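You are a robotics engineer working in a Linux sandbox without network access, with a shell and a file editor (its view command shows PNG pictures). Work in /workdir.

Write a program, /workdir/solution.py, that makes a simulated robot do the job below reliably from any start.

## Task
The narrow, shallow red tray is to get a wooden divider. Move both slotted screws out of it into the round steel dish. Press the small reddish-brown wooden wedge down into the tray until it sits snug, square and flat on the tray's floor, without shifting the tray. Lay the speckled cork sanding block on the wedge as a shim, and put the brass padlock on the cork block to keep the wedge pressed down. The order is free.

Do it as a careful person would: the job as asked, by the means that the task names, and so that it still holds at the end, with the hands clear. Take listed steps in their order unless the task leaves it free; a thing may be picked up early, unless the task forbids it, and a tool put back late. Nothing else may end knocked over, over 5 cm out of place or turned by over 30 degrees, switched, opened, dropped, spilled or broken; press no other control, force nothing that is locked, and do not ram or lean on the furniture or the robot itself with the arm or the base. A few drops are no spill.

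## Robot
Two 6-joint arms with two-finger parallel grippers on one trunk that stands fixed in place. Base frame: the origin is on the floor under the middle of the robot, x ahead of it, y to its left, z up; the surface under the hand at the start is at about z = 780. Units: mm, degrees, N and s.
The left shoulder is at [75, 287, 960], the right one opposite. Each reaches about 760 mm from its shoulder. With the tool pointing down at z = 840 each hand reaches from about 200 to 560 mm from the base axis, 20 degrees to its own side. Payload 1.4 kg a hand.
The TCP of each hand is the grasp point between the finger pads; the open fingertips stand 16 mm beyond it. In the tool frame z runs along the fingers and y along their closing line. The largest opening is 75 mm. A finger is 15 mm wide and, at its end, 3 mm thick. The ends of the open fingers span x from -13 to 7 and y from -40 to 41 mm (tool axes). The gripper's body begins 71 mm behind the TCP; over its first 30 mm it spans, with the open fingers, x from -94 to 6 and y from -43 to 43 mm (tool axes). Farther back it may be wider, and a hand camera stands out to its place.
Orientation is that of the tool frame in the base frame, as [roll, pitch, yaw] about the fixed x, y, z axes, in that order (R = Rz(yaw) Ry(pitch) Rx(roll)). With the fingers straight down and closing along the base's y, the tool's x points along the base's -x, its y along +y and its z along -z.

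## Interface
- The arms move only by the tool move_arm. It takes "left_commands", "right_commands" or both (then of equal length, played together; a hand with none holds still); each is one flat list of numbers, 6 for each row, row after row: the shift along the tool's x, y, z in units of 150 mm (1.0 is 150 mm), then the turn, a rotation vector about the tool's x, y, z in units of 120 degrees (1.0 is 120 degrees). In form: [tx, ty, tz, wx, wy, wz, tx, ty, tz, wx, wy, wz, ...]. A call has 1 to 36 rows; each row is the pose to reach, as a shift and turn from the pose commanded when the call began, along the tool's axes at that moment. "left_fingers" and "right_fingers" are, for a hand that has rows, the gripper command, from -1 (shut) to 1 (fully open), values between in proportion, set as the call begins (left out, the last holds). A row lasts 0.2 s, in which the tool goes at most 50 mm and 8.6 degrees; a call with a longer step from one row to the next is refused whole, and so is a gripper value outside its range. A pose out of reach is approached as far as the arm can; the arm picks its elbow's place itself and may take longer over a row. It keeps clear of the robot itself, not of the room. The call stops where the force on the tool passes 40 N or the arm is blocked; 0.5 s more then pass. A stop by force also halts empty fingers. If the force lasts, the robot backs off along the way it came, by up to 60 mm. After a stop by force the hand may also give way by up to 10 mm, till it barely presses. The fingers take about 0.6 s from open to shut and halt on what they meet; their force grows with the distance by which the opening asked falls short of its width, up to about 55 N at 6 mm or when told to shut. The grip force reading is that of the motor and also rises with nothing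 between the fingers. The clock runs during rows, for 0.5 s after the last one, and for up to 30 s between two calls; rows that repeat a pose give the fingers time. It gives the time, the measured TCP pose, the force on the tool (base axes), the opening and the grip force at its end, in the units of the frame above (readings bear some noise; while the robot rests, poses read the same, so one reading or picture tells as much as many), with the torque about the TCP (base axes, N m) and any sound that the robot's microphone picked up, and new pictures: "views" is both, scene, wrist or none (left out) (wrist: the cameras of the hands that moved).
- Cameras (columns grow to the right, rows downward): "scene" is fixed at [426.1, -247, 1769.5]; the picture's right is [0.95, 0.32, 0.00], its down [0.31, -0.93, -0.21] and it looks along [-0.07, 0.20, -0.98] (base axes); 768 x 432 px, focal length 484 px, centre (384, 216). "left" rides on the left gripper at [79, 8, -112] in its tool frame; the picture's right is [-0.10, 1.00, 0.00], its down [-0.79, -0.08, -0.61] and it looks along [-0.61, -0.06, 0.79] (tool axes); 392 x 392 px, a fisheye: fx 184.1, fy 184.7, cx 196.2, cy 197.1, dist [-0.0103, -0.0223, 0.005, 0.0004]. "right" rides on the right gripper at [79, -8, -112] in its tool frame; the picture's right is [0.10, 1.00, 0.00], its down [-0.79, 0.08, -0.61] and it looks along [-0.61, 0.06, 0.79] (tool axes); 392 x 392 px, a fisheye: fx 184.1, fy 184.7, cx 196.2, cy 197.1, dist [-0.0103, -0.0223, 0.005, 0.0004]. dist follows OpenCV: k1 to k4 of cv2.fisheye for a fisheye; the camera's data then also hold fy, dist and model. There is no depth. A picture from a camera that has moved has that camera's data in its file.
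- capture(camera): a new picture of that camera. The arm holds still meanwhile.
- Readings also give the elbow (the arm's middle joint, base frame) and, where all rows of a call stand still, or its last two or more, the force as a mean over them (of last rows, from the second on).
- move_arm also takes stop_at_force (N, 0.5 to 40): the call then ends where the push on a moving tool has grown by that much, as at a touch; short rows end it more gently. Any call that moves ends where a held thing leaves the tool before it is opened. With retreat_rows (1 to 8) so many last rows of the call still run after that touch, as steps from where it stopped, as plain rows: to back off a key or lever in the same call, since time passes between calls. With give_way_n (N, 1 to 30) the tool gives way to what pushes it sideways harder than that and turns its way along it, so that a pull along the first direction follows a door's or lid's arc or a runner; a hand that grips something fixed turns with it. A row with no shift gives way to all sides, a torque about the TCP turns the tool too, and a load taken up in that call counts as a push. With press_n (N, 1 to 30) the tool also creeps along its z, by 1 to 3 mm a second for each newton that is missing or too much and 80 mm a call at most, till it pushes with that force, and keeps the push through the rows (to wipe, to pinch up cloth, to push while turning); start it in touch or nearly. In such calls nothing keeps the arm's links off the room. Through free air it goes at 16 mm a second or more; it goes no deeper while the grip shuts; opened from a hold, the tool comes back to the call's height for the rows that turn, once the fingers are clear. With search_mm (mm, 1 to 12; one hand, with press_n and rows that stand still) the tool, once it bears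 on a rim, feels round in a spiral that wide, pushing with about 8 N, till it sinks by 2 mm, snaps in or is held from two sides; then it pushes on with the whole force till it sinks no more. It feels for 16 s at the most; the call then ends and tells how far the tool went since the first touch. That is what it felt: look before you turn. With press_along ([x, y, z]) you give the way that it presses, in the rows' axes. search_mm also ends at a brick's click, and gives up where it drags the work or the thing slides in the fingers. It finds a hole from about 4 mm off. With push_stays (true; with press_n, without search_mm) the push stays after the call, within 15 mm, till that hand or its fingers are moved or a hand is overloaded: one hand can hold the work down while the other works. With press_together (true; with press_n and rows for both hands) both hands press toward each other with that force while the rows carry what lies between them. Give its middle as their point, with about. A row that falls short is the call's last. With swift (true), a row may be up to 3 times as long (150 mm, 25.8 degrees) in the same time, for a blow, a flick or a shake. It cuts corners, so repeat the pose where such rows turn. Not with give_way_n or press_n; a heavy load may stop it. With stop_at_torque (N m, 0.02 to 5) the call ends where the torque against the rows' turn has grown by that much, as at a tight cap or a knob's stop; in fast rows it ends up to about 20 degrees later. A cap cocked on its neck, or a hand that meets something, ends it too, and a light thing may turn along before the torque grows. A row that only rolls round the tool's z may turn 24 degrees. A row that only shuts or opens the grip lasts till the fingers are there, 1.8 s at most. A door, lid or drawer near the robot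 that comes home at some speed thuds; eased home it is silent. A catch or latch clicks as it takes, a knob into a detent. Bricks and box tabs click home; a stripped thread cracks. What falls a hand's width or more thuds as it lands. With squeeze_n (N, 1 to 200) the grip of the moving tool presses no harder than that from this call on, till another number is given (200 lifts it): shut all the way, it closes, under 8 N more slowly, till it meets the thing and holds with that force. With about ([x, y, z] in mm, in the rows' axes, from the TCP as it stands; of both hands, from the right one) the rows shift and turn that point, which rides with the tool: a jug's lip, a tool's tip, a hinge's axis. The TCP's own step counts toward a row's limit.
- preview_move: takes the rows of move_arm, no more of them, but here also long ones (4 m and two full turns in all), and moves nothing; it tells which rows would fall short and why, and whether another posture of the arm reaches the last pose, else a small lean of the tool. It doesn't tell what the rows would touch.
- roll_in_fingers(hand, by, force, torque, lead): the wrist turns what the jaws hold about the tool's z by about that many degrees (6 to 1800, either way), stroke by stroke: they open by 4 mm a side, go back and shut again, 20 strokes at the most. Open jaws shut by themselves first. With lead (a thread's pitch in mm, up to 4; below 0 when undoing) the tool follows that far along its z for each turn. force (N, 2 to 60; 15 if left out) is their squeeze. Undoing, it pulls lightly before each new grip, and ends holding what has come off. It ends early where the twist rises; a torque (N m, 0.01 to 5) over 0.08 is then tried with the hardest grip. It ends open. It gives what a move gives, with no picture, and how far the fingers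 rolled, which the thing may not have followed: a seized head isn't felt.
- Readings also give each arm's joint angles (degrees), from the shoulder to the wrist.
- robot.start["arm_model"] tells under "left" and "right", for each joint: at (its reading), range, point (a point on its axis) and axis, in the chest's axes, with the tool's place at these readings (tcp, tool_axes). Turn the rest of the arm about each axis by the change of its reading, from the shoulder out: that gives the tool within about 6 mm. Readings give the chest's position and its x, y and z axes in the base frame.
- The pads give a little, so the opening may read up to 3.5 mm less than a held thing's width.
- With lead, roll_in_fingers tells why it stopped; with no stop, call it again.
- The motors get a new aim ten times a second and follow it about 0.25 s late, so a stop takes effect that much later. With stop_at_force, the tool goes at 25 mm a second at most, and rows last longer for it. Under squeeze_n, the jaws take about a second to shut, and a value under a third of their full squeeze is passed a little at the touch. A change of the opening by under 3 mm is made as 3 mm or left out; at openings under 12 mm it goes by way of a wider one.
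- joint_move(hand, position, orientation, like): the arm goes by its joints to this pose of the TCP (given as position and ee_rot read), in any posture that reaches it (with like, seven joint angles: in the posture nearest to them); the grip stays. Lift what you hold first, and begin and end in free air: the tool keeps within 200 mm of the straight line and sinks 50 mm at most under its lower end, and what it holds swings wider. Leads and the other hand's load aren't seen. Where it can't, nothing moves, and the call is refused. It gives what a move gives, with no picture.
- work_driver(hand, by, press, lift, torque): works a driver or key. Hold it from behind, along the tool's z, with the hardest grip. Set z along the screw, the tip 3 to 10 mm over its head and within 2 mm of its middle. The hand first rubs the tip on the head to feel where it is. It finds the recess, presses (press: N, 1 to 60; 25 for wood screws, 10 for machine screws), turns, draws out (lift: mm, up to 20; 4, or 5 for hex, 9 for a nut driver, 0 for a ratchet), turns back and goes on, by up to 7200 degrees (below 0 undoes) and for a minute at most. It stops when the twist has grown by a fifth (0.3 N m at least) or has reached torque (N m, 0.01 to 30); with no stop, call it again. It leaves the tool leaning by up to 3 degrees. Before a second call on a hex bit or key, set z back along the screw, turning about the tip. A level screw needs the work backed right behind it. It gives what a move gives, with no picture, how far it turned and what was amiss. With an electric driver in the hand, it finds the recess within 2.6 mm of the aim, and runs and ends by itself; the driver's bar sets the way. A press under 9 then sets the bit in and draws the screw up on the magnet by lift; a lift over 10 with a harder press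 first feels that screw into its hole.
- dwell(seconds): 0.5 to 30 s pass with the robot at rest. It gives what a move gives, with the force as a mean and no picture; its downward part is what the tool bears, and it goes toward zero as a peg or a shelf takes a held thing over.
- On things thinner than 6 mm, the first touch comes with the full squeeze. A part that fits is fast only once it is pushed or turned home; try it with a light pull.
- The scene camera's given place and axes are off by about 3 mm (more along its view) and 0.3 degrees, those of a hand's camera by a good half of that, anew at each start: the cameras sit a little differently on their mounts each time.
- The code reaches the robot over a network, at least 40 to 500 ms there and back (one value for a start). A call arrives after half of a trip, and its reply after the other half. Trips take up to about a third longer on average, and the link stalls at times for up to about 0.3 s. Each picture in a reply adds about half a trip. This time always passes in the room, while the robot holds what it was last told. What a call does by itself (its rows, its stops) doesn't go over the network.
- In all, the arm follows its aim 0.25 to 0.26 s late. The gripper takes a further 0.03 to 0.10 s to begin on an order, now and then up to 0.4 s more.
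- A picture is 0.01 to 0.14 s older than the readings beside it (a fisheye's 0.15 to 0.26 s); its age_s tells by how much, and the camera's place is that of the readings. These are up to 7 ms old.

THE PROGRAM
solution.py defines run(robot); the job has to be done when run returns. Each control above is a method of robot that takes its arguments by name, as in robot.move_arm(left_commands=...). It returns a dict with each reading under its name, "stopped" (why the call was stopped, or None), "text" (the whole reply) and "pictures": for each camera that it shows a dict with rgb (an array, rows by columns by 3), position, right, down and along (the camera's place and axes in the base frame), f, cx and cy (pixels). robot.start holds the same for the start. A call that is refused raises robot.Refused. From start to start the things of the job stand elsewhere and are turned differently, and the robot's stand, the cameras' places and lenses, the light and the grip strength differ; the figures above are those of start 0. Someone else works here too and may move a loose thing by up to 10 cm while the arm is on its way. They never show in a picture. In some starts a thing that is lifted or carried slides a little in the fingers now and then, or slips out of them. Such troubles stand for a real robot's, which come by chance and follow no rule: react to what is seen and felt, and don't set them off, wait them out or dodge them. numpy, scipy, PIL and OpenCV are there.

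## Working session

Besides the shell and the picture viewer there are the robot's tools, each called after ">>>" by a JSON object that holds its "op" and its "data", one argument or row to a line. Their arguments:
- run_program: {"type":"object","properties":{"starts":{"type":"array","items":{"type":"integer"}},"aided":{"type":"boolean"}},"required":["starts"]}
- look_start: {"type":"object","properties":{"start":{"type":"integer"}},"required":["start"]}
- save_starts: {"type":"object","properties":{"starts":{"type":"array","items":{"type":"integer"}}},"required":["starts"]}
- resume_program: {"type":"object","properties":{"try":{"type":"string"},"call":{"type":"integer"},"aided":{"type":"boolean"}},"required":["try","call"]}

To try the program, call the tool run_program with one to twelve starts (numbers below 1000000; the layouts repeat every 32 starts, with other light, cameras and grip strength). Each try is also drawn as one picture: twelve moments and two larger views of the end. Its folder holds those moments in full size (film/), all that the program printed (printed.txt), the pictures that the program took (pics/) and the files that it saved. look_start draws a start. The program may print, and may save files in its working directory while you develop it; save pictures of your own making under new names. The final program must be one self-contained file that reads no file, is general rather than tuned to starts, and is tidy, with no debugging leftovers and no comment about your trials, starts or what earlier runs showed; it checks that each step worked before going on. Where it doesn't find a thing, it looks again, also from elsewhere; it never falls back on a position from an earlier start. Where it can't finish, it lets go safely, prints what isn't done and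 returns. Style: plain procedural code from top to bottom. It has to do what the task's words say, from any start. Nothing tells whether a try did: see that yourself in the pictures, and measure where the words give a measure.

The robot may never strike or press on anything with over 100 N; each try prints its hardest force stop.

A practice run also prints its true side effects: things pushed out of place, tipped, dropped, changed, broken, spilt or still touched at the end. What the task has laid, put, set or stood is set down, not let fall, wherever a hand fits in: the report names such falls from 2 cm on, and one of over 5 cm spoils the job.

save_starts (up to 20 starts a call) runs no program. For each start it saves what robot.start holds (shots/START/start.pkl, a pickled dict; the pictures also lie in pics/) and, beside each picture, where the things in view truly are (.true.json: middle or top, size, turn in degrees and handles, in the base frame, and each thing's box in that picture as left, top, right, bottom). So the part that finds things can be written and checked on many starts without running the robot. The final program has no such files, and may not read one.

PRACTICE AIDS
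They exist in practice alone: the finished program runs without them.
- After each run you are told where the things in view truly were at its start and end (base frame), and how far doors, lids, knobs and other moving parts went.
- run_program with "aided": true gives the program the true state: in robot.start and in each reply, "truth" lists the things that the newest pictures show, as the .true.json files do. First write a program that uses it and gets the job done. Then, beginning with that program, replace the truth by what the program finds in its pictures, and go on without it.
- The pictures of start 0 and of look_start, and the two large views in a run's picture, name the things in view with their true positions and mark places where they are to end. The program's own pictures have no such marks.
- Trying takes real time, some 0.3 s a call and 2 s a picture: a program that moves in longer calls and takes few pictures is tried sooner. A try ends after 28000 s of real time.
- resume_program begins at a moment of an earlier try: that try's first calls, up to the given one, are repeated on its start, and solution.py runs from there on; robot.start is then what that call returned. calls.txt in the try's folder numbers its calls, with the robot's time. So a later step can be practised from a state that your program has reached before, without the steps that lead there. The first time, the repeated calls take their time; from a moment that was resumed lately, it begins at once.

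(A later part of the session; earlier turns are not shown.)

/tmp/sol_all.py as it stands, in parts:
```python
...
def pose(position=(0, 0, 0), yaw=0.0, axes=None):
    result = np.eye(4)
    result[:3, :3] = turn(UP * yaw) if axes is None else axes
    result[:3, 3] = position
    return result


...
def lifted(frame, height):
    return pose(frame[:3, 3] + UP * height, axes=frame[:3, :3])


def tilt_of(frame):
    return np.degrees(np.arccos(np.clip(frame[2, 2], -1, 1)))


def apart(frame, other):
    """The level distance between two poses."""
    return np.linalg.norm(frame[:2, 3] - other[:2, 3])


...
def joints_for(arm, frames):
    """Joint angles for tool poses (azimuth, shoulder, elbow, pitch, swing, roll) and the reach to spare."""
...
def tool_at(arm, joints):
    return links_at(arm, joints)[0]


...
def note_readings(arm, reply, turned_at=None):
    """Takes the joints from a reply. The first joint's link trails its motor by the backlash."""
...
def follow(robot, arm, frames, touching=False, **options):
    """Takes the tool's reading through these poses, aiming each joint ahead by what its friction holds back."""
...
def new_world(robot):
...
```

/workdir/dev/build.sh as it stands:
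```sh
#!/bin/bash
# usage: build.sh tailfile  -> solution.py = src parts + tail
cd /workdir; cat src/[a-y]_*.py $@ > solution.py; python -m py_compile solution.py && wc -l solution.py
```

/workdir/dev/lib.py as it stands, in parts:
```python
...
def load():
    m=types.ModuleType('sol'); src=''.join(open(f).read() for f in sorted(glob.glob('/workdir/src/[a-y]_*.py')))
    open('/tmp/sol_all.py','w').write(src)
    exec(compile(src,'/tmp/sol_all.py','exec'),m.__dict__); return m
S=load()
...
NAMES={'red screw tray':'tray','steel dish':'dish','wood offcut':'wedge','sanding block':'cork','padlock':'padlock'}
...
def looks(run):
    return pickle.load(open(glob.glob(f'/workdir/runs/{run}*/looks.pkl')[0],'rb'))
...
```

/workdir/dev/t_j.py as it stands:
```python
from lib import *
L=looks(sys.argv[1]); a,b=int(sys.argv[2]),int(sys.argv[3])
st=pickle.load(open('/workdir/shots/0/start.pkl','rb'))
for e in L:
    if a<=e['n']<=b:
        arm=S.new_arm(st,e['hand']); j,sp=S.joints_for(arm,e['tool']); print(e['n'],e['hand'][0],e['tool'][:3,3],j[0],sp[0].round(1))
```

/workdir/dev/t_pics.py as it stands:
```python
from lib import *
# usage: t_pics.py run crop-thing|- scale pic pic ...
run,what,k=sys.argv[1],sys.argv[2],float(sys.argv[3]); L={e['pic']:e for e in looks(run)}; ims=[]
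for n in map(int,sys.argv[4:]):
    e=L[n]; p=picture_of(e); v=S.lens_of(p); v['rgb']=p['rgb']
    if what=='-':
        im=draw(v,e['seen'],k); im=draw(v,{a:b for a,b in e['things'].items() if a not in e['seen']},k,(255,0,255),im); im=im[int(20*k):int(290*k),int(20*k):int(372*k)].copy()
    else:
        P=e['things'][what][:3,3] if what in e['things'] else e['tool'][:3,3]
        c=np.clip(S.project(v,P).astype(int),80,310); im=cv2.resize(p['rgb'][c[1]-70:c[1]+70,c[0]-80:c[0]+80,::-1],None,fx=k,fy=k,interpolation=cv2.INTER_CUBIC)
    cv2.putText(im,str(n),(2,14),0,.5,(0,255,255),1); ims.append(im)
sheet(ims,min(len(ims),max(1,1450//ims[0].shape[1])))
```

```bash
cd /workdir && W=170 dev/lg 014_start9 "PLAN|OUTCOME|STOP|SOUND|PRESS|GRIP|CHECK|spot|miss|PLACED|look|screw" 26 60 | head -90; grep -n "tray\|offcut" runs/014_start9/printed.txt | head
```

```text
26 look 23 l [493.6 -70.9 869.2] gap 27.2 F [-0.4 0.1 -2.9] tra[-7.3 -3.9 0. -0.1] cor[-9. -1.9 0. -0.8] wed[-9.8 -2.6 -0. 0.]
26 OUTCOME {name: screw, outcome: lost}
27 look 24 l [475.7 -54.4 870.4] gap 74.7 F [6.4 -4.5 -0.2] tra[-7.4 -3.7 -0. -0.1] cor[-9.2 -1.9 0. -0.8] wed[-9.5 -2.6 -0. -0.1]
27 screws [0.91 [500.4 -75.5 786.5] yaw 0.0, 0.89 [496.7 -72. 790.5] yaw 0.0] [[509.0, -74.0, 787.0], [534.0, 143.0, 787.0]]
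27 PLAN screw 4.3 [500.4 -75.5 786.5] yaw 0.0 left lean 35 cant 0 10 None
28 look 25 l [493.5 -70.6 865.] gap 74.7 F [-7.3 5.2 -0.8] tra[-7.4 -3.8 0. -0.1] cor[-9.2 -1.9 0. -0.8] wed[-9.7 -2.5 -0. -0.2]
28 screw 0.80 [500.4 -75.5 786.5]
28 miss take screw 60 [-1.1 -0.8 1. 0.3 0.2 0.1] elbow 44
28 screw 0.80 [500.4 -75.4 786.5]
28 miss take screw 16 [-1.1 -0.9 45. 0.3 0.2 0.1] elbow 44
29 look 26 l [493.1 -68.1 816.9] gap 35.7 F [-3.1 2.2 0.9] tra[-7.3 -3.6 0. -0.2] cor[-9.2 -1.9 0. -0.8] wed[-9.7 -2.6 -0. -0.1]
29 screw 0.70 [498.5 -73.8 786.5]
29 miss take screw 16 [-1.6 1.6 -3.1 0. 0.1 -0.2] elbow 51
29 miss take screw 0 [-1.6 1.6 12.9 0. 0.1 -0.2] elbow 51
30 look 27 l [493.6 -67.4 802.1] gap 29.6 F [-4.9 5. 1.5] tra[-7.2 -2.8 0. -0.2] cor[-9.3 -2. -0. -0.8] wed[-9.8 -2.5 -0. 0.1]
30 miss take screw 0 [-1. 2.3 -1.8 0.4 0.7 0.3] elbow 51
31 GRIP gap 8.4
32 look 28 l [495.3 -70.1 820.] gap 8.4 F [-1.1 0.8 -2.6] tra[-8.6 -3.8 0.1 -0.3] cor[-9.4 -1.9 -0. -0.8] wed[-10.1 -2.6 0. 0.2]
33 look 29 l [493. 148.2 842.3] gap 8.4 F [-4.1 1.3 0.1] tra[-8.7 -4.1 0. -0.3] dis[-8.2 -1.3 -0. -0.] pad[-7.5 -1.9 -0. 0.4]
33 miss put screw 25 [0.8 1.5 -1.7 -0.4 -0. -0.3] elbow 50
33 miss put screw 12 [0.8 1.5 11.3 -0.4 -0. -0.3] elbow 50
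34 look 30 l [492.1 146.8 832.1] gap 8.4 F [-0.4 1.1 1.5] tra[-8.7 -4.4 0. -0.2] dis[-8.3 -1.1 -0. -0.3] pad[-7.5 -1.8 -0. 0.3]
34 miss put screw 12 [0. -0.1 1.1 -0.3 -0.1 -0.2] elbow 51
35 look 31 l [492.2 146.6 820.9] gap 8.4 F [-1.5 0.7 1.8] tra[-8.7 -4.6 0. -0.1] dis[-8.3 -1. -0. -0.5] pad[-7.5 -1.8 0. 0.2]
37 look 32 l [491. 147.1 840.3] gap 19.4 F [1.6 -0.6 -2.3] tra[-8.6 -4.8 0. -0.1] dis[-8.3 -1. 0. 0.4] pad[-7.5 -1.7 -0. 0.1]
38 look 33 l [490.3 147.5 865.1] gap 75.0 F [-0.5 0.6 -2.1] tra[-8.7 -5.1 -0. -0.] dis[-8.4 -1. 0. -0.2] pad[-7.5 -1.6 -0. 0.]
38 PLACED screw False [tray, dish, padlock]
38 OUTCOME {name: screw, outcome: placed}
38 CHECK {name: wedge, miss: ([-118.2, -19.1, -4. , -0. , 0. , 1.2])}
38 PLAN wedge 1.8 [377.1 -82.1 789.] yaw 73.2 right lean 18 cant -0 45.5 None
39 look 34 l [490.9 147.3 901.4] gap 75.0 F [-1.5 0.7 -2.4] tra[-8.6 -4.9 -0. -0.] dis[-8.4 -1.1 0. 0.1] wed[-10. -3.2 0. 0.2] pad[-7.5 -1.6 -0. 0.]
40 look 35 l [260.7 439.4 988.6] gap 75.0 F [0.1 -0.7 -2.6] 
41 look 36 r [370.2 -77.8 867.6] gap 75.0 F [-3.1 -3.2 -0.] tra[-8.3 -4.7 0. -0.1] dis[-12.9 -5.2 -0. 0.4] cor[-9.2 -2.4 -0. -0.8] wed[-9.9 -3.4 -0. 0.2] pad[-7.4 -1.6 0.
41 miss take wedge 60 [-1.3 0.8 -0.5 0.3 0.6 -0.1] elbow 84
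41 miss take wedge 18 [-1.3 0.8 41.5 0.3 0.6 -0.1] elbow 84
42 look 37 r [369.8 -79.2 825.6] gap 64.0 F [0.2 -0.2 2.1] tra[-8.1 -4.5 0. -0.2] dis[-13.2 -5.2 -0. 0.1] cor[-9.3 -2.5 0. -0.8] wed[-9.9 -3.5 0. 0.1] pad[-7.4 -1.5 0. 0.
42 miss take wedge 18 [-1.8 -0.5 -0.4 0.1 -0.1 0.2] elbow 89
42 miss take wedge 0 [-1.8 -0.5 17.6 0.1 -0.1 0.2] elbow 89
43 look 38 r [370. -78.9 807.2] gap 64.0 F [-1.3 0.1 1.7] tra[-8. -4.5 0. -0.2] dis[-13.6 -5.2 -0. -0.4] cor[-11.1 -4.1 0. -0.3] wed[-10.5 -3.5 -0. -1.] pad[-7.4 -1.4 0. 
43 miss take wedge 0 [-1.1 -0.3 -0.9 -0. 0.2 1.] elbow 90
44 GRIP gap 44.5
45 look 39 r [369.9 -79.5 825.1] gap 44.5 F [0.1 -0.3 -3.] tra[-7.9 -4.5 0. -0.3] dis[-13.8 -5.2 -0. 0.4] cor[-11. -4.4 0. -0.] wed[-9.2 -3.6 0.3 0.1] pad[-7.3 -1.4 0. 0.
46 look 40 r [489.9 -57.7 835.] gap 44.3 F [0.1 1.1 1.7] tra[-8.5 -4.1 0. -0.1] dis[-13.3 -5.6 0. -0.4] cor[-10.8 -3.9 0. -0.6] wed[-10. -3.3 5.4 -0.7]
46 miss put wedge 25 [-3.7 1.7 -0.6 0.6 -0.3 -0.6] elbow 44
46 miss put wedge 12 [-3.7 1.7 12.4 0.6 -0.3 -0.6] elbow 44
47 look 41 r [490.5 -58.9 824.2] gap 44.3 F [-5.4 -2.5 1.3] tra[-8.4 -4. 0. -0.1] dis[-13.1 -5.8 0. 0.2] cor[-10.6 -3.6 0. -0.7] wed[-10.4 -3.6 5.4 -0.4]
47 miss put wedge 12 [-2.8 0.3 1.5 0.5 0.8 -0.3] elbow 44
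48 look 42 r [492.4 -59.1 821.1] gap 44.3 F [2.2 2.2 5.7] tra[-8.1 -4.1 -0. 0.] dis[-13. -6. -0. -0.] cor[-10.5 -3.3 -0. -0.8] wed[-9.3 -4.9 -0.7 -1.5]
48 miss put wedge down [2.1 -1.4 7. 4.1 13.5 -0.5] elbow 45
49 look 43 r [492.4 -58.8 818.6] gap 44.3 F [-4. -2.1 5.2] tra[-8.6 -4.4 -0. 0.1] dis[-12.9 -6.2 -0. -0.5] cor[-10.4 -3.2 -0. -0.7] wed[-10. -4.6 -0.5 -0.6]
49 miss put wedge down [0.8 -0.1 4.7 1.8 10.6 0.3] elbow 45
50 look 44 r [491.6 -58. 815.9] gap 44.3 F [2.1 1.5 6.3] tra[-8.5 -4.3 0. 0.1] dis[-12.9 -6.3 -0. 0.3] cor[-10.4 -3. -0. -0.7] wed[-9.5 -4.5 -0.3 -1.2]
50 miss put wedge down [-0.4 0.9 1.3 -0.3 6.4 -0.3] elbow 46
51 look 45 r [491.7 -57.8 815.3] gap 44.3 F [0.2 0.9 6.5] tra[-9.3 -4.3 0. 0.2] dis[-13. -6.4 -0. -0.] cor[-10.5 -2.9 -0. -0.7] wed[-10.1 -4.6 -0.8 -1.7]
53 look 46 r [490.6 -56.7 822.3] gap 51.3 F [1. 0.6 -2.] tra[-7.9 -2.1 0.1 0.3] dis[-12. -4. 0. 0.] cor[-9.2 -0.7 0. -0.6] wed[-9.4 -1.9 0.1 -1.3]
54 look 47 r [491.1 -56.2 846.6] gap 75.0 F [0.4 0.3 -1.7] tra[-7.8 -2. 0. 0.2] dis[-12. -4.1 0. -0.5] cor[-9.1 -0.7 0. -0.5] wed[-9.5 -1.9 0.1 -1.3]
54 PLACED wedge [496.6 -63.9 793.1] yaw 74.7 tilt 1.7 [tray, dish, cork, wedge]
54 OUTCOME {name: wedge, outcome: placed}
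54 CHECK {name: wedge, miss: ([-4.6, -2.8, 0.1, -1.7, -0.2, 2.5])}
54 CHECK {name: cork, miss: ([-103. , -135.5, -22. , 0. , 0. , -2.8])}
55 look 48 r [491.2 -66.7 861.3] gap 75.0 F [6.7 4.1 -0.] tra[-8.4 -1.5 -0. 0.1] dis[-9.4 -6.5 -0. -0.4] wed[-9.1 -2.2 -0.3 -1.4] pad[-7. 0.7 -0. 0.]
56 look 49 r [493.5 -67.4 835.1] gap 5.5 F [-1.1 -1. 0.8] tra[-8.6 -1.3 -0. -0.1] dis[-9.2 -6.9 -0. -0.1] wed[-9.2 -2.4 -0.6 -1.5] pad[-7.2 0.6 -0. 0.1]
57 look 50 r [491.7 -67.5 826.1] gap 0.0 F [6.2 2.7 -0.2] tra[-8.7 -1.1 0. -0.1] dis[-9.2 -6.9 0. -0.] wed[-9. -2.3 -0.6 -1.4] pad[-7.2 0.6 -0. 0.]
58 PRESS 5 [485.5 -70.4 820.2] lean 16 [3.4 1.7 2.8]
59 PRESS 11 [484.5 -70.7 818.3] lean 16 [-1.4 -1.1 7.1]
60 PRESS 1 [490.1 -66.7 825.2] lean 18 [-3.5 -2.4 -1.7]
```

```bash
cd /workdir && W=170 dev/lg 014_start9 "fit|look" 45 51 | cut -c1-150; cd dev && python - <<'E'
from lib import *
L=looks('014_start9')
for e in L:
    if 43<=e['n']<=56:
        for t in e['truth']:
            if t['name'] in('wood offcut','red screw tray'): print(e['n'],t['name'][:4],t['centre'],t['yaw'],t['tilt'],end=' | ')
        print(S.tilt_of(e['seen']['wedge']).round(1) if 'wedge' in e['seen'] else None)
E
python t_pics.py 014_start9 - 1.3 39 40 41 42 44 46
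```

```text
45 fit chi 5 [-0.3 -0.3 -0.5 -0.1 0.1 -0.1] tra1.00/18 dis1.00/14 cor0.79/18 wed0.79/25 pad0.91/12
45 fit chi 5 [-0.3 -0.3 -0.5 -0.1 0.1 -0.1] tra1.00/18 dis1.00/14 cor0.79/18 wed0.79/25 pad0.91/12
45 fit chi 5 [-0.3 -0.3 -0.5 -0.1 0.1 -0.1] tra1.00/18 dis1.00/14 cor0.79/18 wed0.79/25 pad0.91/12
45 look 39 r [369.9 -79.5 825.1] gap 44.5 F [0.1 -0.3 -3.] tra[-7.9 -4.5 0. -0.3] dis[-13.8 -5.2 -0. 0.4] cor[-11. -4.4 0. -0.] wed[-9.2 -3.6 0.3 0.1]
46 fit chi 7 [1.1 0.8 -1.4 0.1 -0.2 0.2] tra0.97/32 dis1.00/9 cor0.80/25 wed0.31/25
46 fit chi 7 [1. 0.8 -1.4 0.1 -0.2 0.2] tra0.89/35 dis1.00/9 cor0.79/25 wed0.63/27
46 fit chi 7 [1. 0.8 -1.4 0.1 -0.2 0.2] tra0.89/35 dis1.00/9 cor0.79/25 wed0.63/27
46 look 40 r [489.9 -57.7 835.] gap 44.3 F [0.1 1.1 1.7] tra[-8.5 -4.1 0. -0.1] dis[-13.3 -5.6 0. -0.4] cor[-10.8 -3.9 0. -0.6] wed[-10. -3.3 5.4 -0.7
47 fit chi 3 [-0.3 0.2 -0. -0.1 -0.4 0.] tra0.97/35 dis1.00/7 cor0.77/25 wed0.67/27
47 fit chi 3 [-0.3 0.2 -0. -0.1 -0.4 0.] tra0.97/35 dis1.00/7 cor0.77/25 wed0.67/27
47 fit chi 3 [-0.3 0.2 -0. -0.1 -0.4 0.] tra0.97/35 dis1.00/7 cor0.77/25 wed0.67/27
47 look 41 r [490.5 -58.9 824.2] gap 44.3 F [-5.4 -2.5 1.3] tra[-8.4 -4. 0. -0.1] dis[-13.1 -5.8 0. 0.2] cor[-10.6 -3.6 0. -0.7] wed[-10.4 -3.6 5.4 -0
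48 fit chi 2 [-0.3 0.4 0.1 0.1 0.1 0.1] tra0.72/36 dis1.00/7 cor0.74/23 wed0.66/27
48 fit chi 15 [-0.3 0.4 0.1 0.1 0.1 0.1] tra0.72/36 dis1.00/7 cor0.73/23 wed0.96/27
48 fit chi 17 [-0.4 0.4 0.4 -0. -0.3 0.1] tra0.94/36 dis1.00/7 cor0.77/23 wed0.96/27
48 fit chi 17 [-0.4 0.4 0.4 -0. -0.3 0.1] tra0.94/36 dis1.00/7 cor0.77/23 wed0.96/27
48 look 42 r [492.4 -59.1 821.1] gap 44.3 F [2.2 2.2 5.7] tra[-8.1 -4.1 -0. 0.] dis[-13. -6. -0. -0.] cor[-10.5 -3.3 -0. -0.8] wed[-9.3 -4.9 -0.7 -1.5
49 fit chi 10 [-0.7 0.7 0.4 -0.1 -0.2 0.] tra0.97/36 dis0.86/7 cor0.82/23 wed0.79/26
49 fit chi 9 [-0.7 0.7 0.4 -0.1 -0.2 0.] tra0.97/36 dis0.86/7 cor0.82/23 wed0.96/26
49 fit chi 9 [-0.7 0.7 0.4 -0.1 -0.2 0.] tra0.97/36 dis0.86/7 cor0.82/23 wed0.96/26
49 look 43 r [492.4 -58.8 818.6] gap 44.3 F [-4. -2.1 5.2] tra[-8.6 -4.4 -0. 0.1] dis[-12.9 -6.2 -0. -0.5] cor[-10.4 -3.2 -0. -0.7] wed[-10. -4.6 -0.5
50 fit chi 4 [-0.2 0.3 0.2 0. -0.1 0.1] tra0.97/33 dis0.86/7 cor0.79/23 wed0.75/26
50 fit chi 3 [-0.2 0.3 0.2 0. -0.1 0.1] tra0.97/33 dis0.86/7 cor0.79/23 wed0.92/26
50 fit chi 3 [-0.2 0.3 0.2 0. -0.1 0.1] tra0.97/33 dis0.86/7 cor0.79/23 wed0.92/26
50 look 44 r [491.6 -58. 815.9] gap 44.3 F [2.1 1.5 6.3] tra[-8.5 -4.3 0. 0.1] dis[-12.9 -6.3 -0. 0.3] cor[-10.4 -3. -0. -0.7] wed[-9.5 -4.5 -0.3 -1.2
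51 fit chi 2 [-0.1 0.1 0.1 0. -0.1 -0.] tra0.97/33 dis1.00/7 cor0.75/22 wed0.85/26
51 fit chi 2 [-0.1 0.1 0.1 0. -0.1 -0.] tra0.97/33 dis1.00/7 cor0.75/22 wed0.85/26
51 fit chi 2 [-0.1 0.1 0.1 0. -0.1 -0.] tra0.97/33 dis1.00/7 cor0.75/22 wed0.85/26
51 look 45 r [491.7 -57.8 815.3] gap 44.3 F [0.2 0.9 6.5] tra[-9.3 -4.3 0. 0.2] dis[-13. -6.4 -0. -0.] cor[-10.5 -2.9 -0. -0.7] wed[-10.1 -4.6 -0.8 -1
43 wood [387.0, -79.0, 789.0] 73.0 0 | 43 red  [504.0, -58.0, 786.0] -18.0 0 | 0.0
45 wood [386.0, -81.0, 807.0] 73.0 0 | 45 red  [504.0, -58.0, 786.0] -18.0 0 | 1.0
46 wood [502.0, -57.0, 812.0] 72.0 18 | 46 red  [504.0, -58.0, 786.0] -18.0 0 | 0.7
47 wood [503.0, -58.0, 801.0] 72.0 18 | 47 red  [504.0, -58.0, 786.0] -18.0 0 | 0.9
48 wood [505.0, -58.0, 799.0] 73.0 13 | 48 red  [507.0, -59.0, 786.0] -18.0 0 | 14.1
49 wood [506.0, -58.0, 797.0] 73.0 9 | 49 red  [508.0, -59.0, 786.0] -18.0 0 | 10.7
50 wood [506.0, -58.0, 794.0] 73.0 5 | 50 red  [508.0, -59.0, 786.0] -18.0 0 | 6.4
51 wood [507.0, -58.0, 794.0] 73.0 4 | 51 red  [509.0, -59.0, 786.0] -18.0 0 | 5.9
53 wood [506.0, -62.0, 793.0] 76.0 0 | 53 red  [509.0, -59.0, 786.0] -18.0 0 | 1.4
54 wood [506.0, -62.0, 793.0] 76.0 0 | 54 red  [509.0, -59.0, 786.0] -18.0 0 | 1.7
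55 wood [506.0, -62.0, 793.0] 76.0 0 | 55 red  [509.0, -59.0, 786.0] -18.0 0 | 1.5
56 wood [506.0, -62.0, 793.0] 76.0 0 | 56 red  [509.0, -59.0, 786.0] -18.0 0 | 1.6
```

View /tmp/m.png

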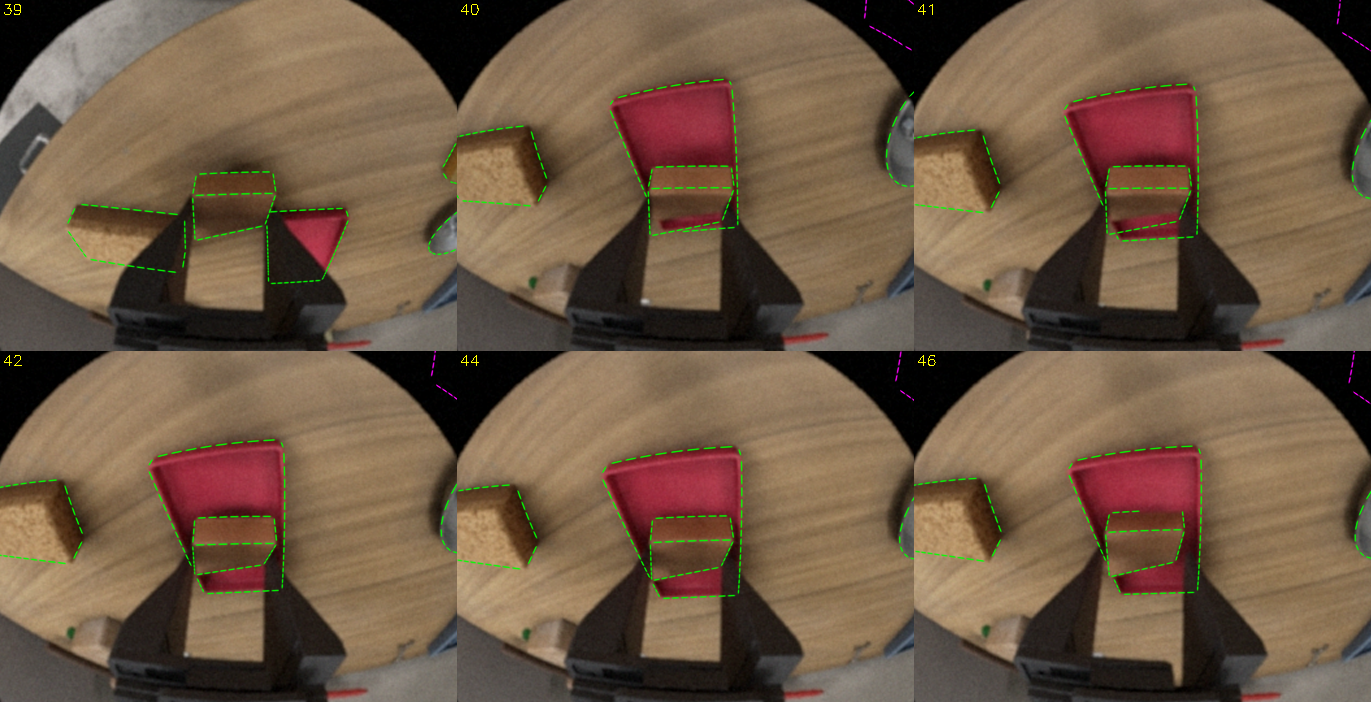

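```bash
cd /workdir/dev && cat > t_held.py <<'E'
from lib import *
R={v:k for k,v in NAMES.items()}
for d in sorted(sum([glob.glob(f'/workdir/runs/{r}_start*') for r in sys.argv[1:]],[])):
    try: L=pickle.load(open(d+'/looks.pkl','rb'))
    except Exception: continue
    out=[]
    for e in L:
        h=e['held']
        if h not in R: continue
        t=[t for t in e['truth'] or [] if t['name']==R[h]]
        if not t: continue
        t=t[0]; T=e['tool']@e['in_hand']; dz=T[2,3]-t['centre'][2]; dt=S.tilt_of(T)-t['tilt']
        if e['gap']>20 and (abs(dt)>4 or abs(dz)>3.5 or t['tilt']>7): out.append(f"{e['n']}/{e['pic']}{h[0]}{'' if h in e['seen'] else '?'}:t{t['tilt']:.0f}/{S.tilt_of(T):.0f},z{dz:.0f}")
    if out: print(d.split('/')[-1],*out[:9])
E
python t_held.py 011 012 013 014
```

```text
012_start15 60/47c:t1/8,z1 61/48c:t9/4,z-1
012_start26 94/77p:t5/0,z-0 95/78p:t5/1,z-0 96/79p:t6/1,z-1 97/80p:t6/1,z-1 98/81p:t6/1,z-1 99/82p:t6/0,z-0 100/83p:t6/0,z-1
013_start5 69/57p:t5/0,z-1 70/58p:t5/0,z-2
013_start6 39/34w:t3/0,z-4 72/60p:t5/0,z1 73/61p:t5/0,z1
013_start7 50/45w:t2/0,z-4
014_start12 44/36w:t16/17,z6 45/36w:t16/18,z4 46/37w:t10/9,z-7 47/38w:t9/9,z-1 49/39w:t7/5,z42 50/40w:t14/5,z23 51/41w:t3/2,z9 52/42w:t11/7,z-5 53/43w:t10/7,z-2
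014_start14 33/28w:t1/1,z-4 52/42c:t1/1,z-6 52/42c:t1/1,z-5 53/43c:t2/0,z4 81/66w:t0/1,z-4 116/94p:t5/1,z0 117/95p:t5/1,z1 118/96p:t5/0,z-0
014_start16 55/45c:t5/3,z46 55/45c:t5/3,z46 55/45c:t5/2,z45 57/47c:t7/8,z-4 77/64c:t3/1,z4 91/76w:t1/0,z-4 92/77w:t1/0,z-4 93/78w:t1/0,z-5 94/79w:t1/0,z-5
014_start17 42/36w:t1/0,z-4
014_start18 57/47c?:t0/6,z42
014_start19 85/67p:t5/1,z-1
014_start9 46/40w:t18/1,z5 47/41w:t18/1,z5 48/42w:t13/14,z-1 49/43w:t9/11,z-1
```

```bash
cd /workdir && W=175 dev/lg 014_start16 "PLAN|OUTCOME|STOP|SOUND|PRESS|GRIP|CHECK|spot|miss put|PLACED|look" 32 66 | sed -E 's/dis\[[^]]*\]//; s/pad\[[^]]*\]//' | head -80; cd dev; cat > t_true.py <<'E'
from lib import *
L=looks(sys.argv[1]); a,b=int(sys.argv[2]),int(sys.argv[3]); last=None
for e in L:
    if a<=e['n']<=b:
        s=' | '.join(f"{NAMES[t['name']][:3]} {[int(v) for v in t['centre']]} {t['yaw']:.0f} t{t['tilt']}" for t in sorted(e['truth'],key=lambda t:t['name']) if t['name'] in NAMES and NAMES[t['name']] in sys.argv[4:])
        if s!=last: print(e['n'],e['pic'],s)
        last=s
E
python t_true.py 014_start16 32 66 tray wedge cork
```

```text
32 look 27 l [433.4 -94.5 822.4] gap 44.6 F [0.3 -0.2 -2.8] tra[1.8 -6. 0. 0.2] cor[0.7 -7.2 0. 0.4] wed[1.6 -7.7 1.1 -0.6]
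33 look 28 l [492.2 80. 831.] gap 44.6 F [-3.5 2. 1.1] tra[1.8 -5.9 0. 0.3]  cor[0.8 -7.1 -0. 0.4] wed[2.8 -6.4 -1.3 -0.9]
33 miss put wedge 25 [0.9 1.4 -1.3 0.5 -0.1 -0.2] elbow 72
33 miss put wedge 12 [0.9 1.4 11.7 0.5 -0.1 -0.2] elbow 72
34 look 29 l [491.2 78.8 820.2] gap 44.6 F [0.6 0.3 2.] tra[1.8 -5.8 0. 0.3]  cor[0.9 -7.1 -0. 0.4] wed[2.7 -6.9 -1.2 -0.7]
34 miss put wedge 12 [-0.1 -0. 0.8 -0.2 -0. -0.] elbow 73
35 look 30 l [491.1 79.3 808.9] gap 44.6 F [0.4 0.1 2.1] tra[2. -5.5 0. 0.3]  wed[3. -6.6 -1.5 -0.9]
35 miss put wedge down [-0.1 0.2 1.3 -0.4 -0.5 -0.2] elbow 75
36 look 31 l [490.3 79.6 806.9] gap 44.6 F [0.8 0. 1.9] tra[2.1 -5.5 0. 0.3]  wed[3.1 -6.3 -0.7 -1.1]
36 miss put wedge down [-1. 0.4 -0.8 -0.4 -0.2 -0.4] elbow 74
38 look 32 l [490.5 78.6 826.5] gap 51.5 F [-0.5 0.7 -2.5] tra[3.6 -7.5 0. -0.]  wed[2.7 -7. -0.2 -0.9]
39 look 33 l [490.3 78.3 850.2] gap 74.6 F [-0.1 -0.1 -3.] tra[3.7 -7.4 0. -0.2]  cor[2. -7.7 -0. 0.3] wed[2.7 -7. -0.4 -0.9]
39 PLACED wedge [500.7 75. 792.6] yaw 82.1 tilt 0.6 [tray, dish, cork, wedge]
39 OUTCOME {name: wedge, outcome: placed}
39 CHECK {name: wedge, miss: ([-2.9, 0.5, -0.3, -0.5, -0.2, 0.3])}
39 CHECK {name: cork, miss: ([135. , -199.3, -22. , -0. , -0. , -5.5])}
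40 look 34 l [495.7 78.9 861.9] gap 74.6 F [-6.8 2.9 -0.5] tra[3.6 -7.4 0. -0.3]  cor[1.7 -7.7 -0. 0.4] wed[2.7 -6.9 -0.5 -0.8]
41 look 35 l [496.5 76.4 837.5] gap 24.6 F [-2.4 1.7 1.3] tra[3.5 -7.4 -0. -0.3]  wed[2.7 -6.9 -0.6 -1.]
42 look 36 l [495.9 77.3 827.6] gap 0.0 F [-0.6 -0.1 1.8] tra[3.5 -7.4 0. -0.4]  cor[1.6 -7.6 -0. 0.3] wed[2.9 -6.8 -0.6 -1.]
43 PRESS 5 [491.6 79.7 819.5] lean 17 [-3.3 1.7 4.9]
44 PRESS 11 [490.9 79.9 818.3] lean 17 [-2.9 1.6 9.9]
45 PRESS 1 [493.1 78.8 820.4] lean 17 [1.2 -1. 0.9]
46 look 37 l [492.3 79.2 839.8] gap 0.0 F [0.2 0. -2.4] tra[2.4 -7.4 0. -0.4]  cor[1.6 -7.5 -0. 0.2] wed[2.1 -7. -0.6 -1.]
47 look 38 l [493.2 78.7 862.1] gap 75.0 F [-0.6 0.5 -2.7] tra[2.4 -7.3 0. -0.4]  cor[1.5 -7.4 -0. 0.2] wed[2.1 -7. -0.7 -1.]
47 PRESS 0 [493.2 78.7 862.1] lean 18 [-0.6 0.5 -2.7] [501. 82. 786.] yaw 172.0
47 CHECK {name: wedge, miss: ([-2.3, 0.3, -0.7, -0.9, 0. , 0.4])}
47 CHECK {name: cork, miss: ([134.1, -199.1, -22. , -0. , -0. , -5.4])}
47 PLAN cork 6.2 [634.5 -123.4 795.] yaw 46.2 right lean 43 cant -0 62 None
48 look 39 l [493.4 78.5 899.5] gap 75.0 F [-2.2 0.9 -2.9] tra[2.2 -7.2 0. -0.3]  cor[1.4 -7.4 -0. 0.3] wed[2.2 -7.1 -0.7 -0.9]
49 look 40 l [259.5 440.2 988.7] gap 75.0 F [-2.3 -2.2 -2.] 
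50 look 41 r [631.7 -138.2 856.8] gap 75.0 F [-9.8 -2.1 -0.5] tra[0.6 -0.5 0. -0.2] cor[1.2 -7.1 -0. 0.] wed[2. -6.4 -0.7 -0.9]
51 look 42 r [631.7 -127. 832.9] gap 75.0 F [2.8 0.3 1.3] tra[0.4 0. 0. -0.5] cor[1.3 -7.3 -0. -0.] wed[1.9 -6.4 -0.6 -0.8]
52 look 43 r [630. -127.6 808.1] gap 75.0 F [0.4 0.1 2.1] cor[1.4 -7.4 -0. -0.1]
53 GRIP gap 61.4
54 look 44 r [625.9 -129.1 818.9] gap 61.4 F [1.5 0.8 -3.1] cor[2.2 -8.9 -0.1 0.]
55 look 45 r [572.8 55.2 875.4] gap 61.4 F [-6. -3.7 0.6] cor[33.8 12.5 46.5 -0.6]
55 spot tray 0.66 [456.9 206.9 786.] yaw 90.0
55 look 45 r [572.5 55.1 874.6] gap 61.4 F [-6. -3.7 0.6] tra[-40.5 121.3 0. -83.1] cor[33.7 12.3 45.6 -0.7]
55 spot wedge 0.67 [451.2 245.9 793.] yaw 17.4
55 look 45 r [572.5 55.1 874.4] gap 61.4 F [-6. -3.7 0.6] tra[-40.7 121.4 0. -82.8] cor[33.7 12.3 45.4 -0.8]
56 spot tray 0.55 False
56 spot wedge 0.79 [494.5 75.4 789.] yaw -116.5
57 look 47 r [468.8 -17.6 823.7] gap 61.4 F [4.9 4.4 -1.7]  cor[-1.6 -4.3 -4.1 1.2] wed[-3.2 -6.9 -4. 160.3]
58 look 48 r [486.5 68.2 846.] gap 61.4 F [-5.5 -7.3 -0.7]  cor[-0.7 -3.8 -3.2 0.8] wed[-2.9 -7. -4. 160.6]
58 miss put cork 25 [-3.9 -5. -8.1 -0.1 1.8 -0.3] elbow 52
59 look 49 r [489.5 72.1 854.5] gap 61.4 F [-1. -1.2 -0.5]  cor[-1.1 -4.1 -2.8 0.8]
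59 miss put cork 25 [-1.5 -1.3 0.3 -0. 1.2 -0.4] elbow 51
59 miss put cork 12 [-1.5 -1.3 13.3 -0. 1.2 -0.4] elbow 51
60 look 50 r [487.7 70.6 833.1] gap 61.4 F [0.1 0.1 2.]  cor[-2.2 -3.7 -2.1 0.4]
60 miss put cork 12 [-3.7 -2.8 -8.1 -0.5 1.3 -0.7] elbow 54
61 look 51 r [487.4 70.2 831.7] gap 61.4 F [-0.3 0.4 -2.]  cor[-2.6 -4.2 -0.5 0.5]
61 miss put cork 12 [-4.1 -3.3 -9.4 -0.5 1.2 -0.5] elbow 55
62 look 52 r [491. 75.2 837.8] gap 61.4 F [2.2 3. -0.7]  cor[-4.1 -4.1 -1.4 -0.2] wed[-2.6 -6.9 -4. 160.8]
62 miss put cork 12 [-0.7 1.5 -3.4 0.4 0.6 -0.2] elbow 54
63 look 53 r [491.5 75. 828.1] gap 61.4 F [0.4 1.4 3.]  cor[-4.8 -3.3 -2. 0.1]
63 miss put cork down [-0.5 1.3 -1. 0.1 0.8 0.2] elbow 55
65 look 54 r [489.6 73.1 840.9] gap 72.3 F [0.7 1.4 -3.1]  cor[-4.9 -3.5 0.2 -1.]
66 look 55 r [489. 72.2 859.3] gap 72.3 F [0.1 0.4 -2.5]  cor[-4.9 -3.5 0.3 -0.8]
66 PLACED cork [496.1 75.5 817.3] yaw -1.8 tilt 2.2 [dish, cork]
66 OUTCOME {name: cork, outcome: placed}
66 CHECK {name: wedge, miss: ([37.9, -129. , -4. , -0. , -0. , 64.1])}
66 PLAN cork 14.3 [496.1 75.5 817.3] yaw -1.8 tilt 2.2 left lean 37 cant 0 62 [530. -60. 795.] yaw 0.0
32 27 tra [500, 80, 786] 172 t0 | cor [633, -116, 795] 46 t0 | wed [439, -95, 807] 59 t0
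33 28 tra [500, 80, 786] 172 t0 | cor [633, -116, 795] 46 t0 | wed [500, 82, 818] 83 t2
34 29 tra [500, 80, 786] 172 t0 | cor [633, -116, 795] 46 t0 | wed [499, 81, 807] 83 t2
35 30 tra [500, 80, 786] 172 t0 | cor [633, -116, 795] 46 t0 | wed [499, 81, 796] 83 t2
36 31 tra [500, 80, 786] 172 t0 | cor [633, -116, 795] 46 t0 | wed [498, 81, 793] 83 t1
38 32 tra [500, 82, 786] 172 t0 | cor [633, -116, 795] 46 t0 | wed [498, 82, 793] 83 t0
46 37 tra [501, 82, 786] 172 t0 | cor [633, -116, 795] 46 t0 | wed [499, 82, 793] 83 t0
49 40 cor [633, -116, 795] 46 t0 | wed [499, 82, 793] 83 t0
50 41 tra [501, 82, 786] 172 t0 | cor [633, -116, 795] 46 t0 | wed [499, 82, 793] 83 t0
54 44 tra [501, 82, 786] 172 t0 | cor [628, -116, 807] 46 t1 | wed [499, 82, 793] 83 t0
55 45 tra [500, 82, 786] 172 t0 | cor [541, 49, 817] 82 t5 | wed [498, 82, 793] 83 t0
57 47 tra [500, 82, 786] 172 t0 | cor [474, -13, 815] -1 t7 | wed [498, 82, 793] 82 t0
58 48 tra [500, 82, 786] 172 t0 | cor [492, 73, 837] -2 t1 | wed [498, 82, 793] 82 t0
59 49 tra [500, 82, 786] 172 t0 | cor [495, 77, 845] -2 t1 | wed [498, 82, 793] 82 t0
60 50 tra [500, 82, 786] 172 t0 | cor [494, 75, 823] -2 t1 | wed [498, 82, 793] 82 t0
61 51 tra [500, 82, 786] 172 t0 | cor [494, 75, 820] -2 t2 | wed [498, 82, 793] 82 t0
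62 52 tra [500, 82, 786] 172 t0 | cor [499, 80, 827] -1 t2 | wed [498, 82, 793] 82 t0
63 53 tra [501, 82, 786] 172 t0 | cor [500, 79, 818] -1 t2 | wed [498, 82, 793] 82 t0
65 54 tra [501, 82, 786] 172 t0 | cor [501, 79, 817] -1 t0 | wed [498, 82, 793] 82 t0
```

```bash
cd /workdir && W=175 dev/lg 014_start14 "PLAN|OUTCOME|STOP|SOUND|PRESS|GRIP|CHECK|spot|miss put|PLACED|look" 47 64 | sed -E 's/dis\[[^]]*\]//; s/pad\[[^]]*\]//' | head -50; cd dev; python t_true.py 014_start14 47 64 tray wedge cork; cd ..; cat runs/01[234]_start*/log.txt | grep " spot " | grep -v False | awk '{print $4, $5}' | sort | awk '{a[$1]=a[$1]" "$2} END{for(k in a) print k, a[k]}'
```

```text
47 look 38 r [376.6 -313.4 870.6] gap 75.0 F [4.5 0.8 -0.1] tra[-1.8 -2.4 -0. -0.6] cor[-6. -2.9 -0. -0.3] wed[-2.8 -2.4 -0.6 -0.5]
48 look 39 r [375.2 -311.5 838.6] gap 75.0 F [0.2 -0.8 2.1] tra[-1.8 -2.4 -0. -0.6] cor[-6. -2.9 -0. -0.3]
49 look 40 r [374.5 -312.6 808.6] gap 75.0 F [-1.8 -0.2 1.6] tra[-1.8 -2.4 0. -0.6] cor[-5.9 -2.9 -0. -0.2]
50 GRIP gap 61.5
51 look 41 r [372.5 -312.8 826.2] gap 61.5 F [-0.3 -0.4 -3.2] tra[-1.8 -2.4 0. -0.6] cor[-4.9 -2.3 -0. -0.2]
52 look 42 r [583.7 -190.7 852.] gap 61.5 F [-1.3 -0.4 0.4] tra[-10.4 -3.9 0. -3.2]  cor[-6.5 -1.2 -5.8 -2.2]
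52 spot wedge 0.73 [518.4 -133.5 788.4] yaw -46.2 tilt 5.5
52 look 42 r [583.7 -190.6 852.8] gap 61.5 F [-1.3 -0.4 0.4] tra[-10.3 -3.6 0. -3.]  cor[-6.6 -1.3 -4.8 -2.2] wed[-13.6 -0.9 -6.3 -0.4]
53 look 43 r [511.1 -136. 848.3] gap 61.5 F [1.9 -0. -2.5] cor[0.3 -2.5 3.7 -0.9] 
53 miss put cork 25 [-8.4 -4.2 -6.3 -0.2 -0.3 0.6] elbow 52
54 look 44 r [519.2 -132.3 851.8] gap 61.5 F [-6.7 -2.6 -0.8] tra[-0.5 -0.7 0. -1.5]  cor[-2.7 -2.2 1.8 -2.1] 
54 miss put cork 25 [0.6 -0.4 -1.1 -1.9 2.3 -1.6] elbow 44
54 miss put cork 12 [0.6 -0.4 11.9 -1.9 2.3 -1.6] elbow 44
55 look 45 r [518.5 -130.1 841.9] gap 61.5 F [8.5 3.6 -0.5] tra[-0.5 -0.6 -0. -1.6]  cor[-3.1 -2.1 1.5 -1.6] 
55 miss put cork 12 [-0.2 1.4 2.5 -0.3 0.1 0.] elbow 52
56 look 46 r [519. -130.4 830.7] gap 61.5 F [0.2 0.3 1.4] tra[-0.5 -0.8 -0. -1.7]  cor[-2.5 -2.2 2.2 -1.7] 
56 miss put cork down [0.3 1.3 3.2 -0.1 -0.1 -0.] elbow 53
57 look 47 r [519.5 -130.6 829.1] gap 61.5 F [0.3 0.4 3.3] tra[-0.5 -1. -0. -1.8]  cor[-2.9 -2.2 1.5 -1.9] 
57 miss put cork down [0.7 1.2 1.5 0. -0.3 -0.1] elbow 54
58 look 48 r [519.6 -130.5 829.3] gap 61.5 F [5.5 2. 4.7] tra[-0.4 -1. -0. -1.8]  cor[-2.8 -2.1 1.6 -1.9] 
58 miss put cork down [0.9 1.4 1.5 0. -0.5 -0.1] elbow 54
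59 look 49 r [519.7 -130.5 829.4] gap 61.5 F [-2.4 -0.5 3.6] tra[-0.4 -1.1 -0. -1.8]  cor[-2.7 -2.1 1.6 -2.1] 
61 look 50 r [518.1 -131.4 851.6] gap 72.4 F [-0. -0. -2.9] tra[-1.3 -1.6 0. -1.9]  cor[-2.9 -1.8 0.4 -1.6] 
62 look 51 r [518.8 -131.1 878.] gap 72.4 F [-0.4 -0.3 -2.8] tra[-1.3 -1.6 0. -1.9]  cor[-2.9 -1.8 0.4 -1.7] 
62 PLACED cork [521.1 -128.8 817.4] yaw -136.7 tilt 0.1 [tray, dish, cork, padlock]
62 OUTCOME {name: cork, outcome: placed}
62 CHECK {name: wedge, miss: ([-16.2, -0.3, -6.9, 0.4, 3.8, 1.3])}
62 PLAN cork 6.7 [521.1 -128.8 817.4] yaw -136.7 tilt 0.1 right lean 18 cant 0 62 [360. -80. 795.] yaw 150.0
63 look 52 r [519.3 -130. 889.7] gap 72.4 F [-3.4 -1.6 -0.3] tra[-1.4 -1.7 -0. -1.9]  cor[-2.9 -1.8 0.4 -1.8] 
64 look 53 r [521.5 -129.1 863.4] gap 72.4 F [2.6 0.6 2.] tra[-1.4 -1.7 -0. -1.9]  cor[-2.9 -1.9 0.4 -1.8] 
47 38 tra [535, -129, 786] 45 t0 | cor [383, -312, 795] -59 t0 | wed [532, -130, 793] -45 t0
51 41 tra [535, -129, 786] 45 t0 | cor [379, -313, 813] -59 t0 | wed [532, -130, 793] -45 t0
52 42 tra [535, -129, 786] 45 t0 | cor [592, -187, 845] 45 t1 | wed [532, -130, 793] -45 t0
53 43 tra [535, -129, 786] 45 t0 | cor [511, -133, 832] 44 t2 | wed [531, -130, 793] -45 t0
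54 44 tra [535, -129, 786] 45 t0 | cor [522, -129, 839] 44 t2 | wed [531, -130, 793] -45 t0
55 45 tra [535, -129, 786] 45 t0 | cor [522, -127, 830] 45 t1 | wed [531, -130, 793] -45 t0
56 46 tra [535, -129, 786] 45 t0 | cor [522, -127, 818] 45 t1 | wed [531, -130, 793] -45 t0
57 47 tra [535, -129, 786] 45 t0 | cor [523, -127, 817] 45 t1 | wed [532, -130, 793] -45 t0
59 49 tra [535, -129, 786] 45 t0 | cor [523, -127, 817] 45 t1 | wed [532, -130, 793] -45 t1
61 50 tra [535, -129, 786] 45 t0 | cor [524, -127, 817] 45 t0 | wed [532, -130, 793] -45 t0
wedge  0.57 0.67 0.69 0.73 0.74 0.77 0.78 0.79 0.79 0.79 0.82 0.82 0.83 0.84 0.85 0.85 0.86 0.86 0.87 0.88 0.88 0.88 0.88 0.88 0.89 0.90 0.96 0.98
dish  0.95 0.98 1.00 1.00 1.00 1.00 1.00 1.00 1.00 1.00 1.00 1.00 1.00 1.00 1.00 1.00 1.00 1.00 1.00 1.00 1.00 1.00
cork  0.50 0.57 0.57 0.57 0.59 0.60 0.61 0.62 0.63 0.63 0.64 0.65 0.67 0.68 0.68 0.70 0.70 0.71 0.72 0.73 0.76 0.80 0.80 0.83 0.86 0.87 0.87 0.88
padlock  0.51 0.65 0.73 0.78 0.78 0.80 0.81 0.82 0.82 0.83 0.87 0.90 0.90 0.90 0.91 0.91 0.91 0.92 0.92 0.93 0.93 0.95 0.96 0.97 0.98 0.98 0.98
tray  0.66 0.68 0.70 0.80 0.86 0.87 0.88 0.90 0.97 0.99 0.99 0.99 1.00 1.00 1.00 1.00 1.00 1.00 1.00 1.00 1.00 1.00 1.00 1.00 1.00 1.00 1.00 1.00
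```

```bash
cd /workdir/dev && W=175 ./lg 014_start14 "fit" 52 52; python t_pics.py 014_start14 - 2 42 44; python t_j.py 014_start14 51 54;  python t_j.py 014_start16 54 58; sed -n 50,54p ../runs/014_start14/calls.txt; sed -n 54,57p ../runs/014_start16/calls.txt
```

```text
52 fit chi 22 [6.8 1.2 1.2 1.7 -0.8 -0.2] tra0.52/28 dis0.41/19 cor0.75/20 wed0.25/24
52 fit chi 22 [6.8 1.2 1.2 1.7 -0.8 -0.2] tra0.52/28 dis0.41/19 cor0.75/20 wed0.25/24
52 fit chi 22 [6.8 1.2 1.2 1.7 -0.8 -0.2] tra0.52/28 dis0.41/19 cor0.75/20 wed0.25/24
52 fit chi 22 [6.8 1.2 1.2 1.7 -0.8 -0.2] tra0.52/28 dis0.41/19 cor0.75/20 wed0.25/24
52 fit chi 22 [6.8 1.2 1.2 1.7 -0.8 -0.2] tra0.52/28 dis0.41/19 cor0.75/20 wed0.25/24
52 fit chi 65 [12.5 5. 2. 2.1 -1.1 -1.] tra0.68/31 dis0.58/24 cor0.75/20
52 fit chi 30 [5.9 2.7 2.4 1.6 0.1 -1.7] tra0.62/34 dis0.55/21 cor0.75/20
52 fit chi 1 [0.3 -0.6 0.3 0. 0. -0.1] tra0.66/32 dis0.59/21 cor0.80/20 wed0.99/25
52 fit chi 5 [0. 0.1 0.9 -0.1 -0.3 -0.1] tra0.66/32 dis0.82/22 cor0.80/20 wed0.99/25
52 fit chi 5 [0. 0.1 0.9 -0.1 -0.3 -0.1] tra0.66/32 dis0.82/22 cor0.80/20 wed0.99/25
52 fit chi 5 [0. 0.1 0.9 -0.1 -0.3 -0.1] tra0.66/32 dis0.82/22 cor0.80/20 wed0.99/25
51 r [ 372.48 -312.85  826.17] [ -0.76  15.43 109.26  46.24  15.45  57.2 ] 91.5
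52 r [ 583.72 -190.66  851.98] [ 10.7   63.27  23.09  78.29 -11.13 -30.47] 10.4
52 r [ 583.71 -190.6   852.84] [ 10.75  62.73  23.95  77.71 -10.98 -30.4 ] 11.2
53 r [ 511.05 -136.01  848.35] [ 19.57  44.55  58.54  60.5   -6.88 -22.13] 65.9
54 r [ 519.24 -132.31  851.82] [ 19.63  47.73  52.01  64.77  -6.79 -21.39] 52.2
54 r [ 625.88 -129.05  818.89] [ 12.57  56.22  51.23  35.72 -21.63 -25.55] 50.7
55 r [572.84  55.19 875.36] [ 28.91  75.79   0.    72.21 -32.25 -43.74] -5.0
55 r [572.47  55.06 874.61] [ 29.04  75.79   0.    72.44 -31.77 -43.86] -5.2
55 r [572.48  55.09 874.44] [ 29.03  75.81   0.    72.45 -31.8  -43.85] -5.4
57 r [468.78 -17.59 823.67] [40.45 40.94 75.08 36.74 25.66 33.46] 106.8
58 r [486.48  68.23 845.99] [46.85 51.98 51.58 46.4  30.26 40.45] 51.4
50 154.7 s move_arm
51 156.9 s move_arm
52 163.2 s move_arm
53 168.4 s move_arm
54 170.8 s move_arm
54 170.3 s move_arm
55 175.1 s move_arm
56 177.8 s capture
57 184.1 s move_arm
```

View /tmp/m.png

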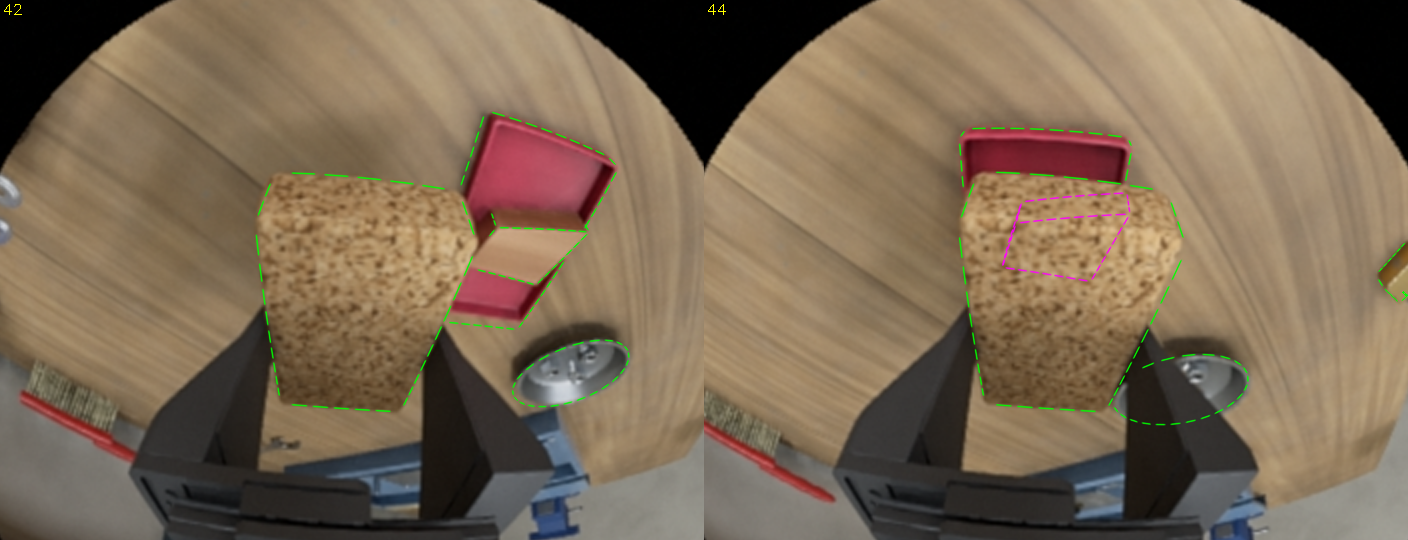

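```bash
cd /workdir && cat > dev/x_settle.py <<'E'

def trace(*a, **k): pass
def run(robot):
    np.set_printoptions(precision=1, suppress=True, linewidth=200)
    world = new_world(robot); arm = world["arms"]["right"]
    c = robot.capture(camera="right"); print([k for k in c])
    home = np.array([5., 15, 95, 50, 0, 20])
    def go(j, label):
        a = arm["read"]; b = tool_at(arm, j) if len(j) == 6 else j
        first, last = joints_for(arm, [a, b])[0]
        count = int(max(apart(a, b) / 20, abs(last - first).max() / 5)) + 2
        frames = [pose(a[:3, 3] + s * (b[:3, 3] - a[:3, 3]), axes=tool_at(arm, first + s * (last - first))[:3, :3]) for s in np.linspace(0, 1, count)]
        t0 = robot.dwell(seconds=0.5)["t"]
        r = follow(robot, arm, frames); p = arm["read"][:3, 3].copy(); out = []
        for _ in range(3):
            d = robot.dwell(seconds=0.5); out.append(np.array(d["right_position"]) - p)
        print(label, count, f"{r['t']-t0:.1f}s", r["stopped"], "miss", p - b[:3, 3], "elbow", arm["joints"][2].round(1), "F", arm["force"], *out)
        note_readings(arm, d)
    go(home, "home")
    for e in (40, 28, 20, 12, 6):
        j = np.array([5., 68 - e * .55, e, 70, 0, -20]); go(j, f"to {e}")
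        go(lifted(arm["read"], -20), "down")
        go(home, "home")
E
dev/build.sh dev/x_settle.py
```

```text
1604 solution.py
```

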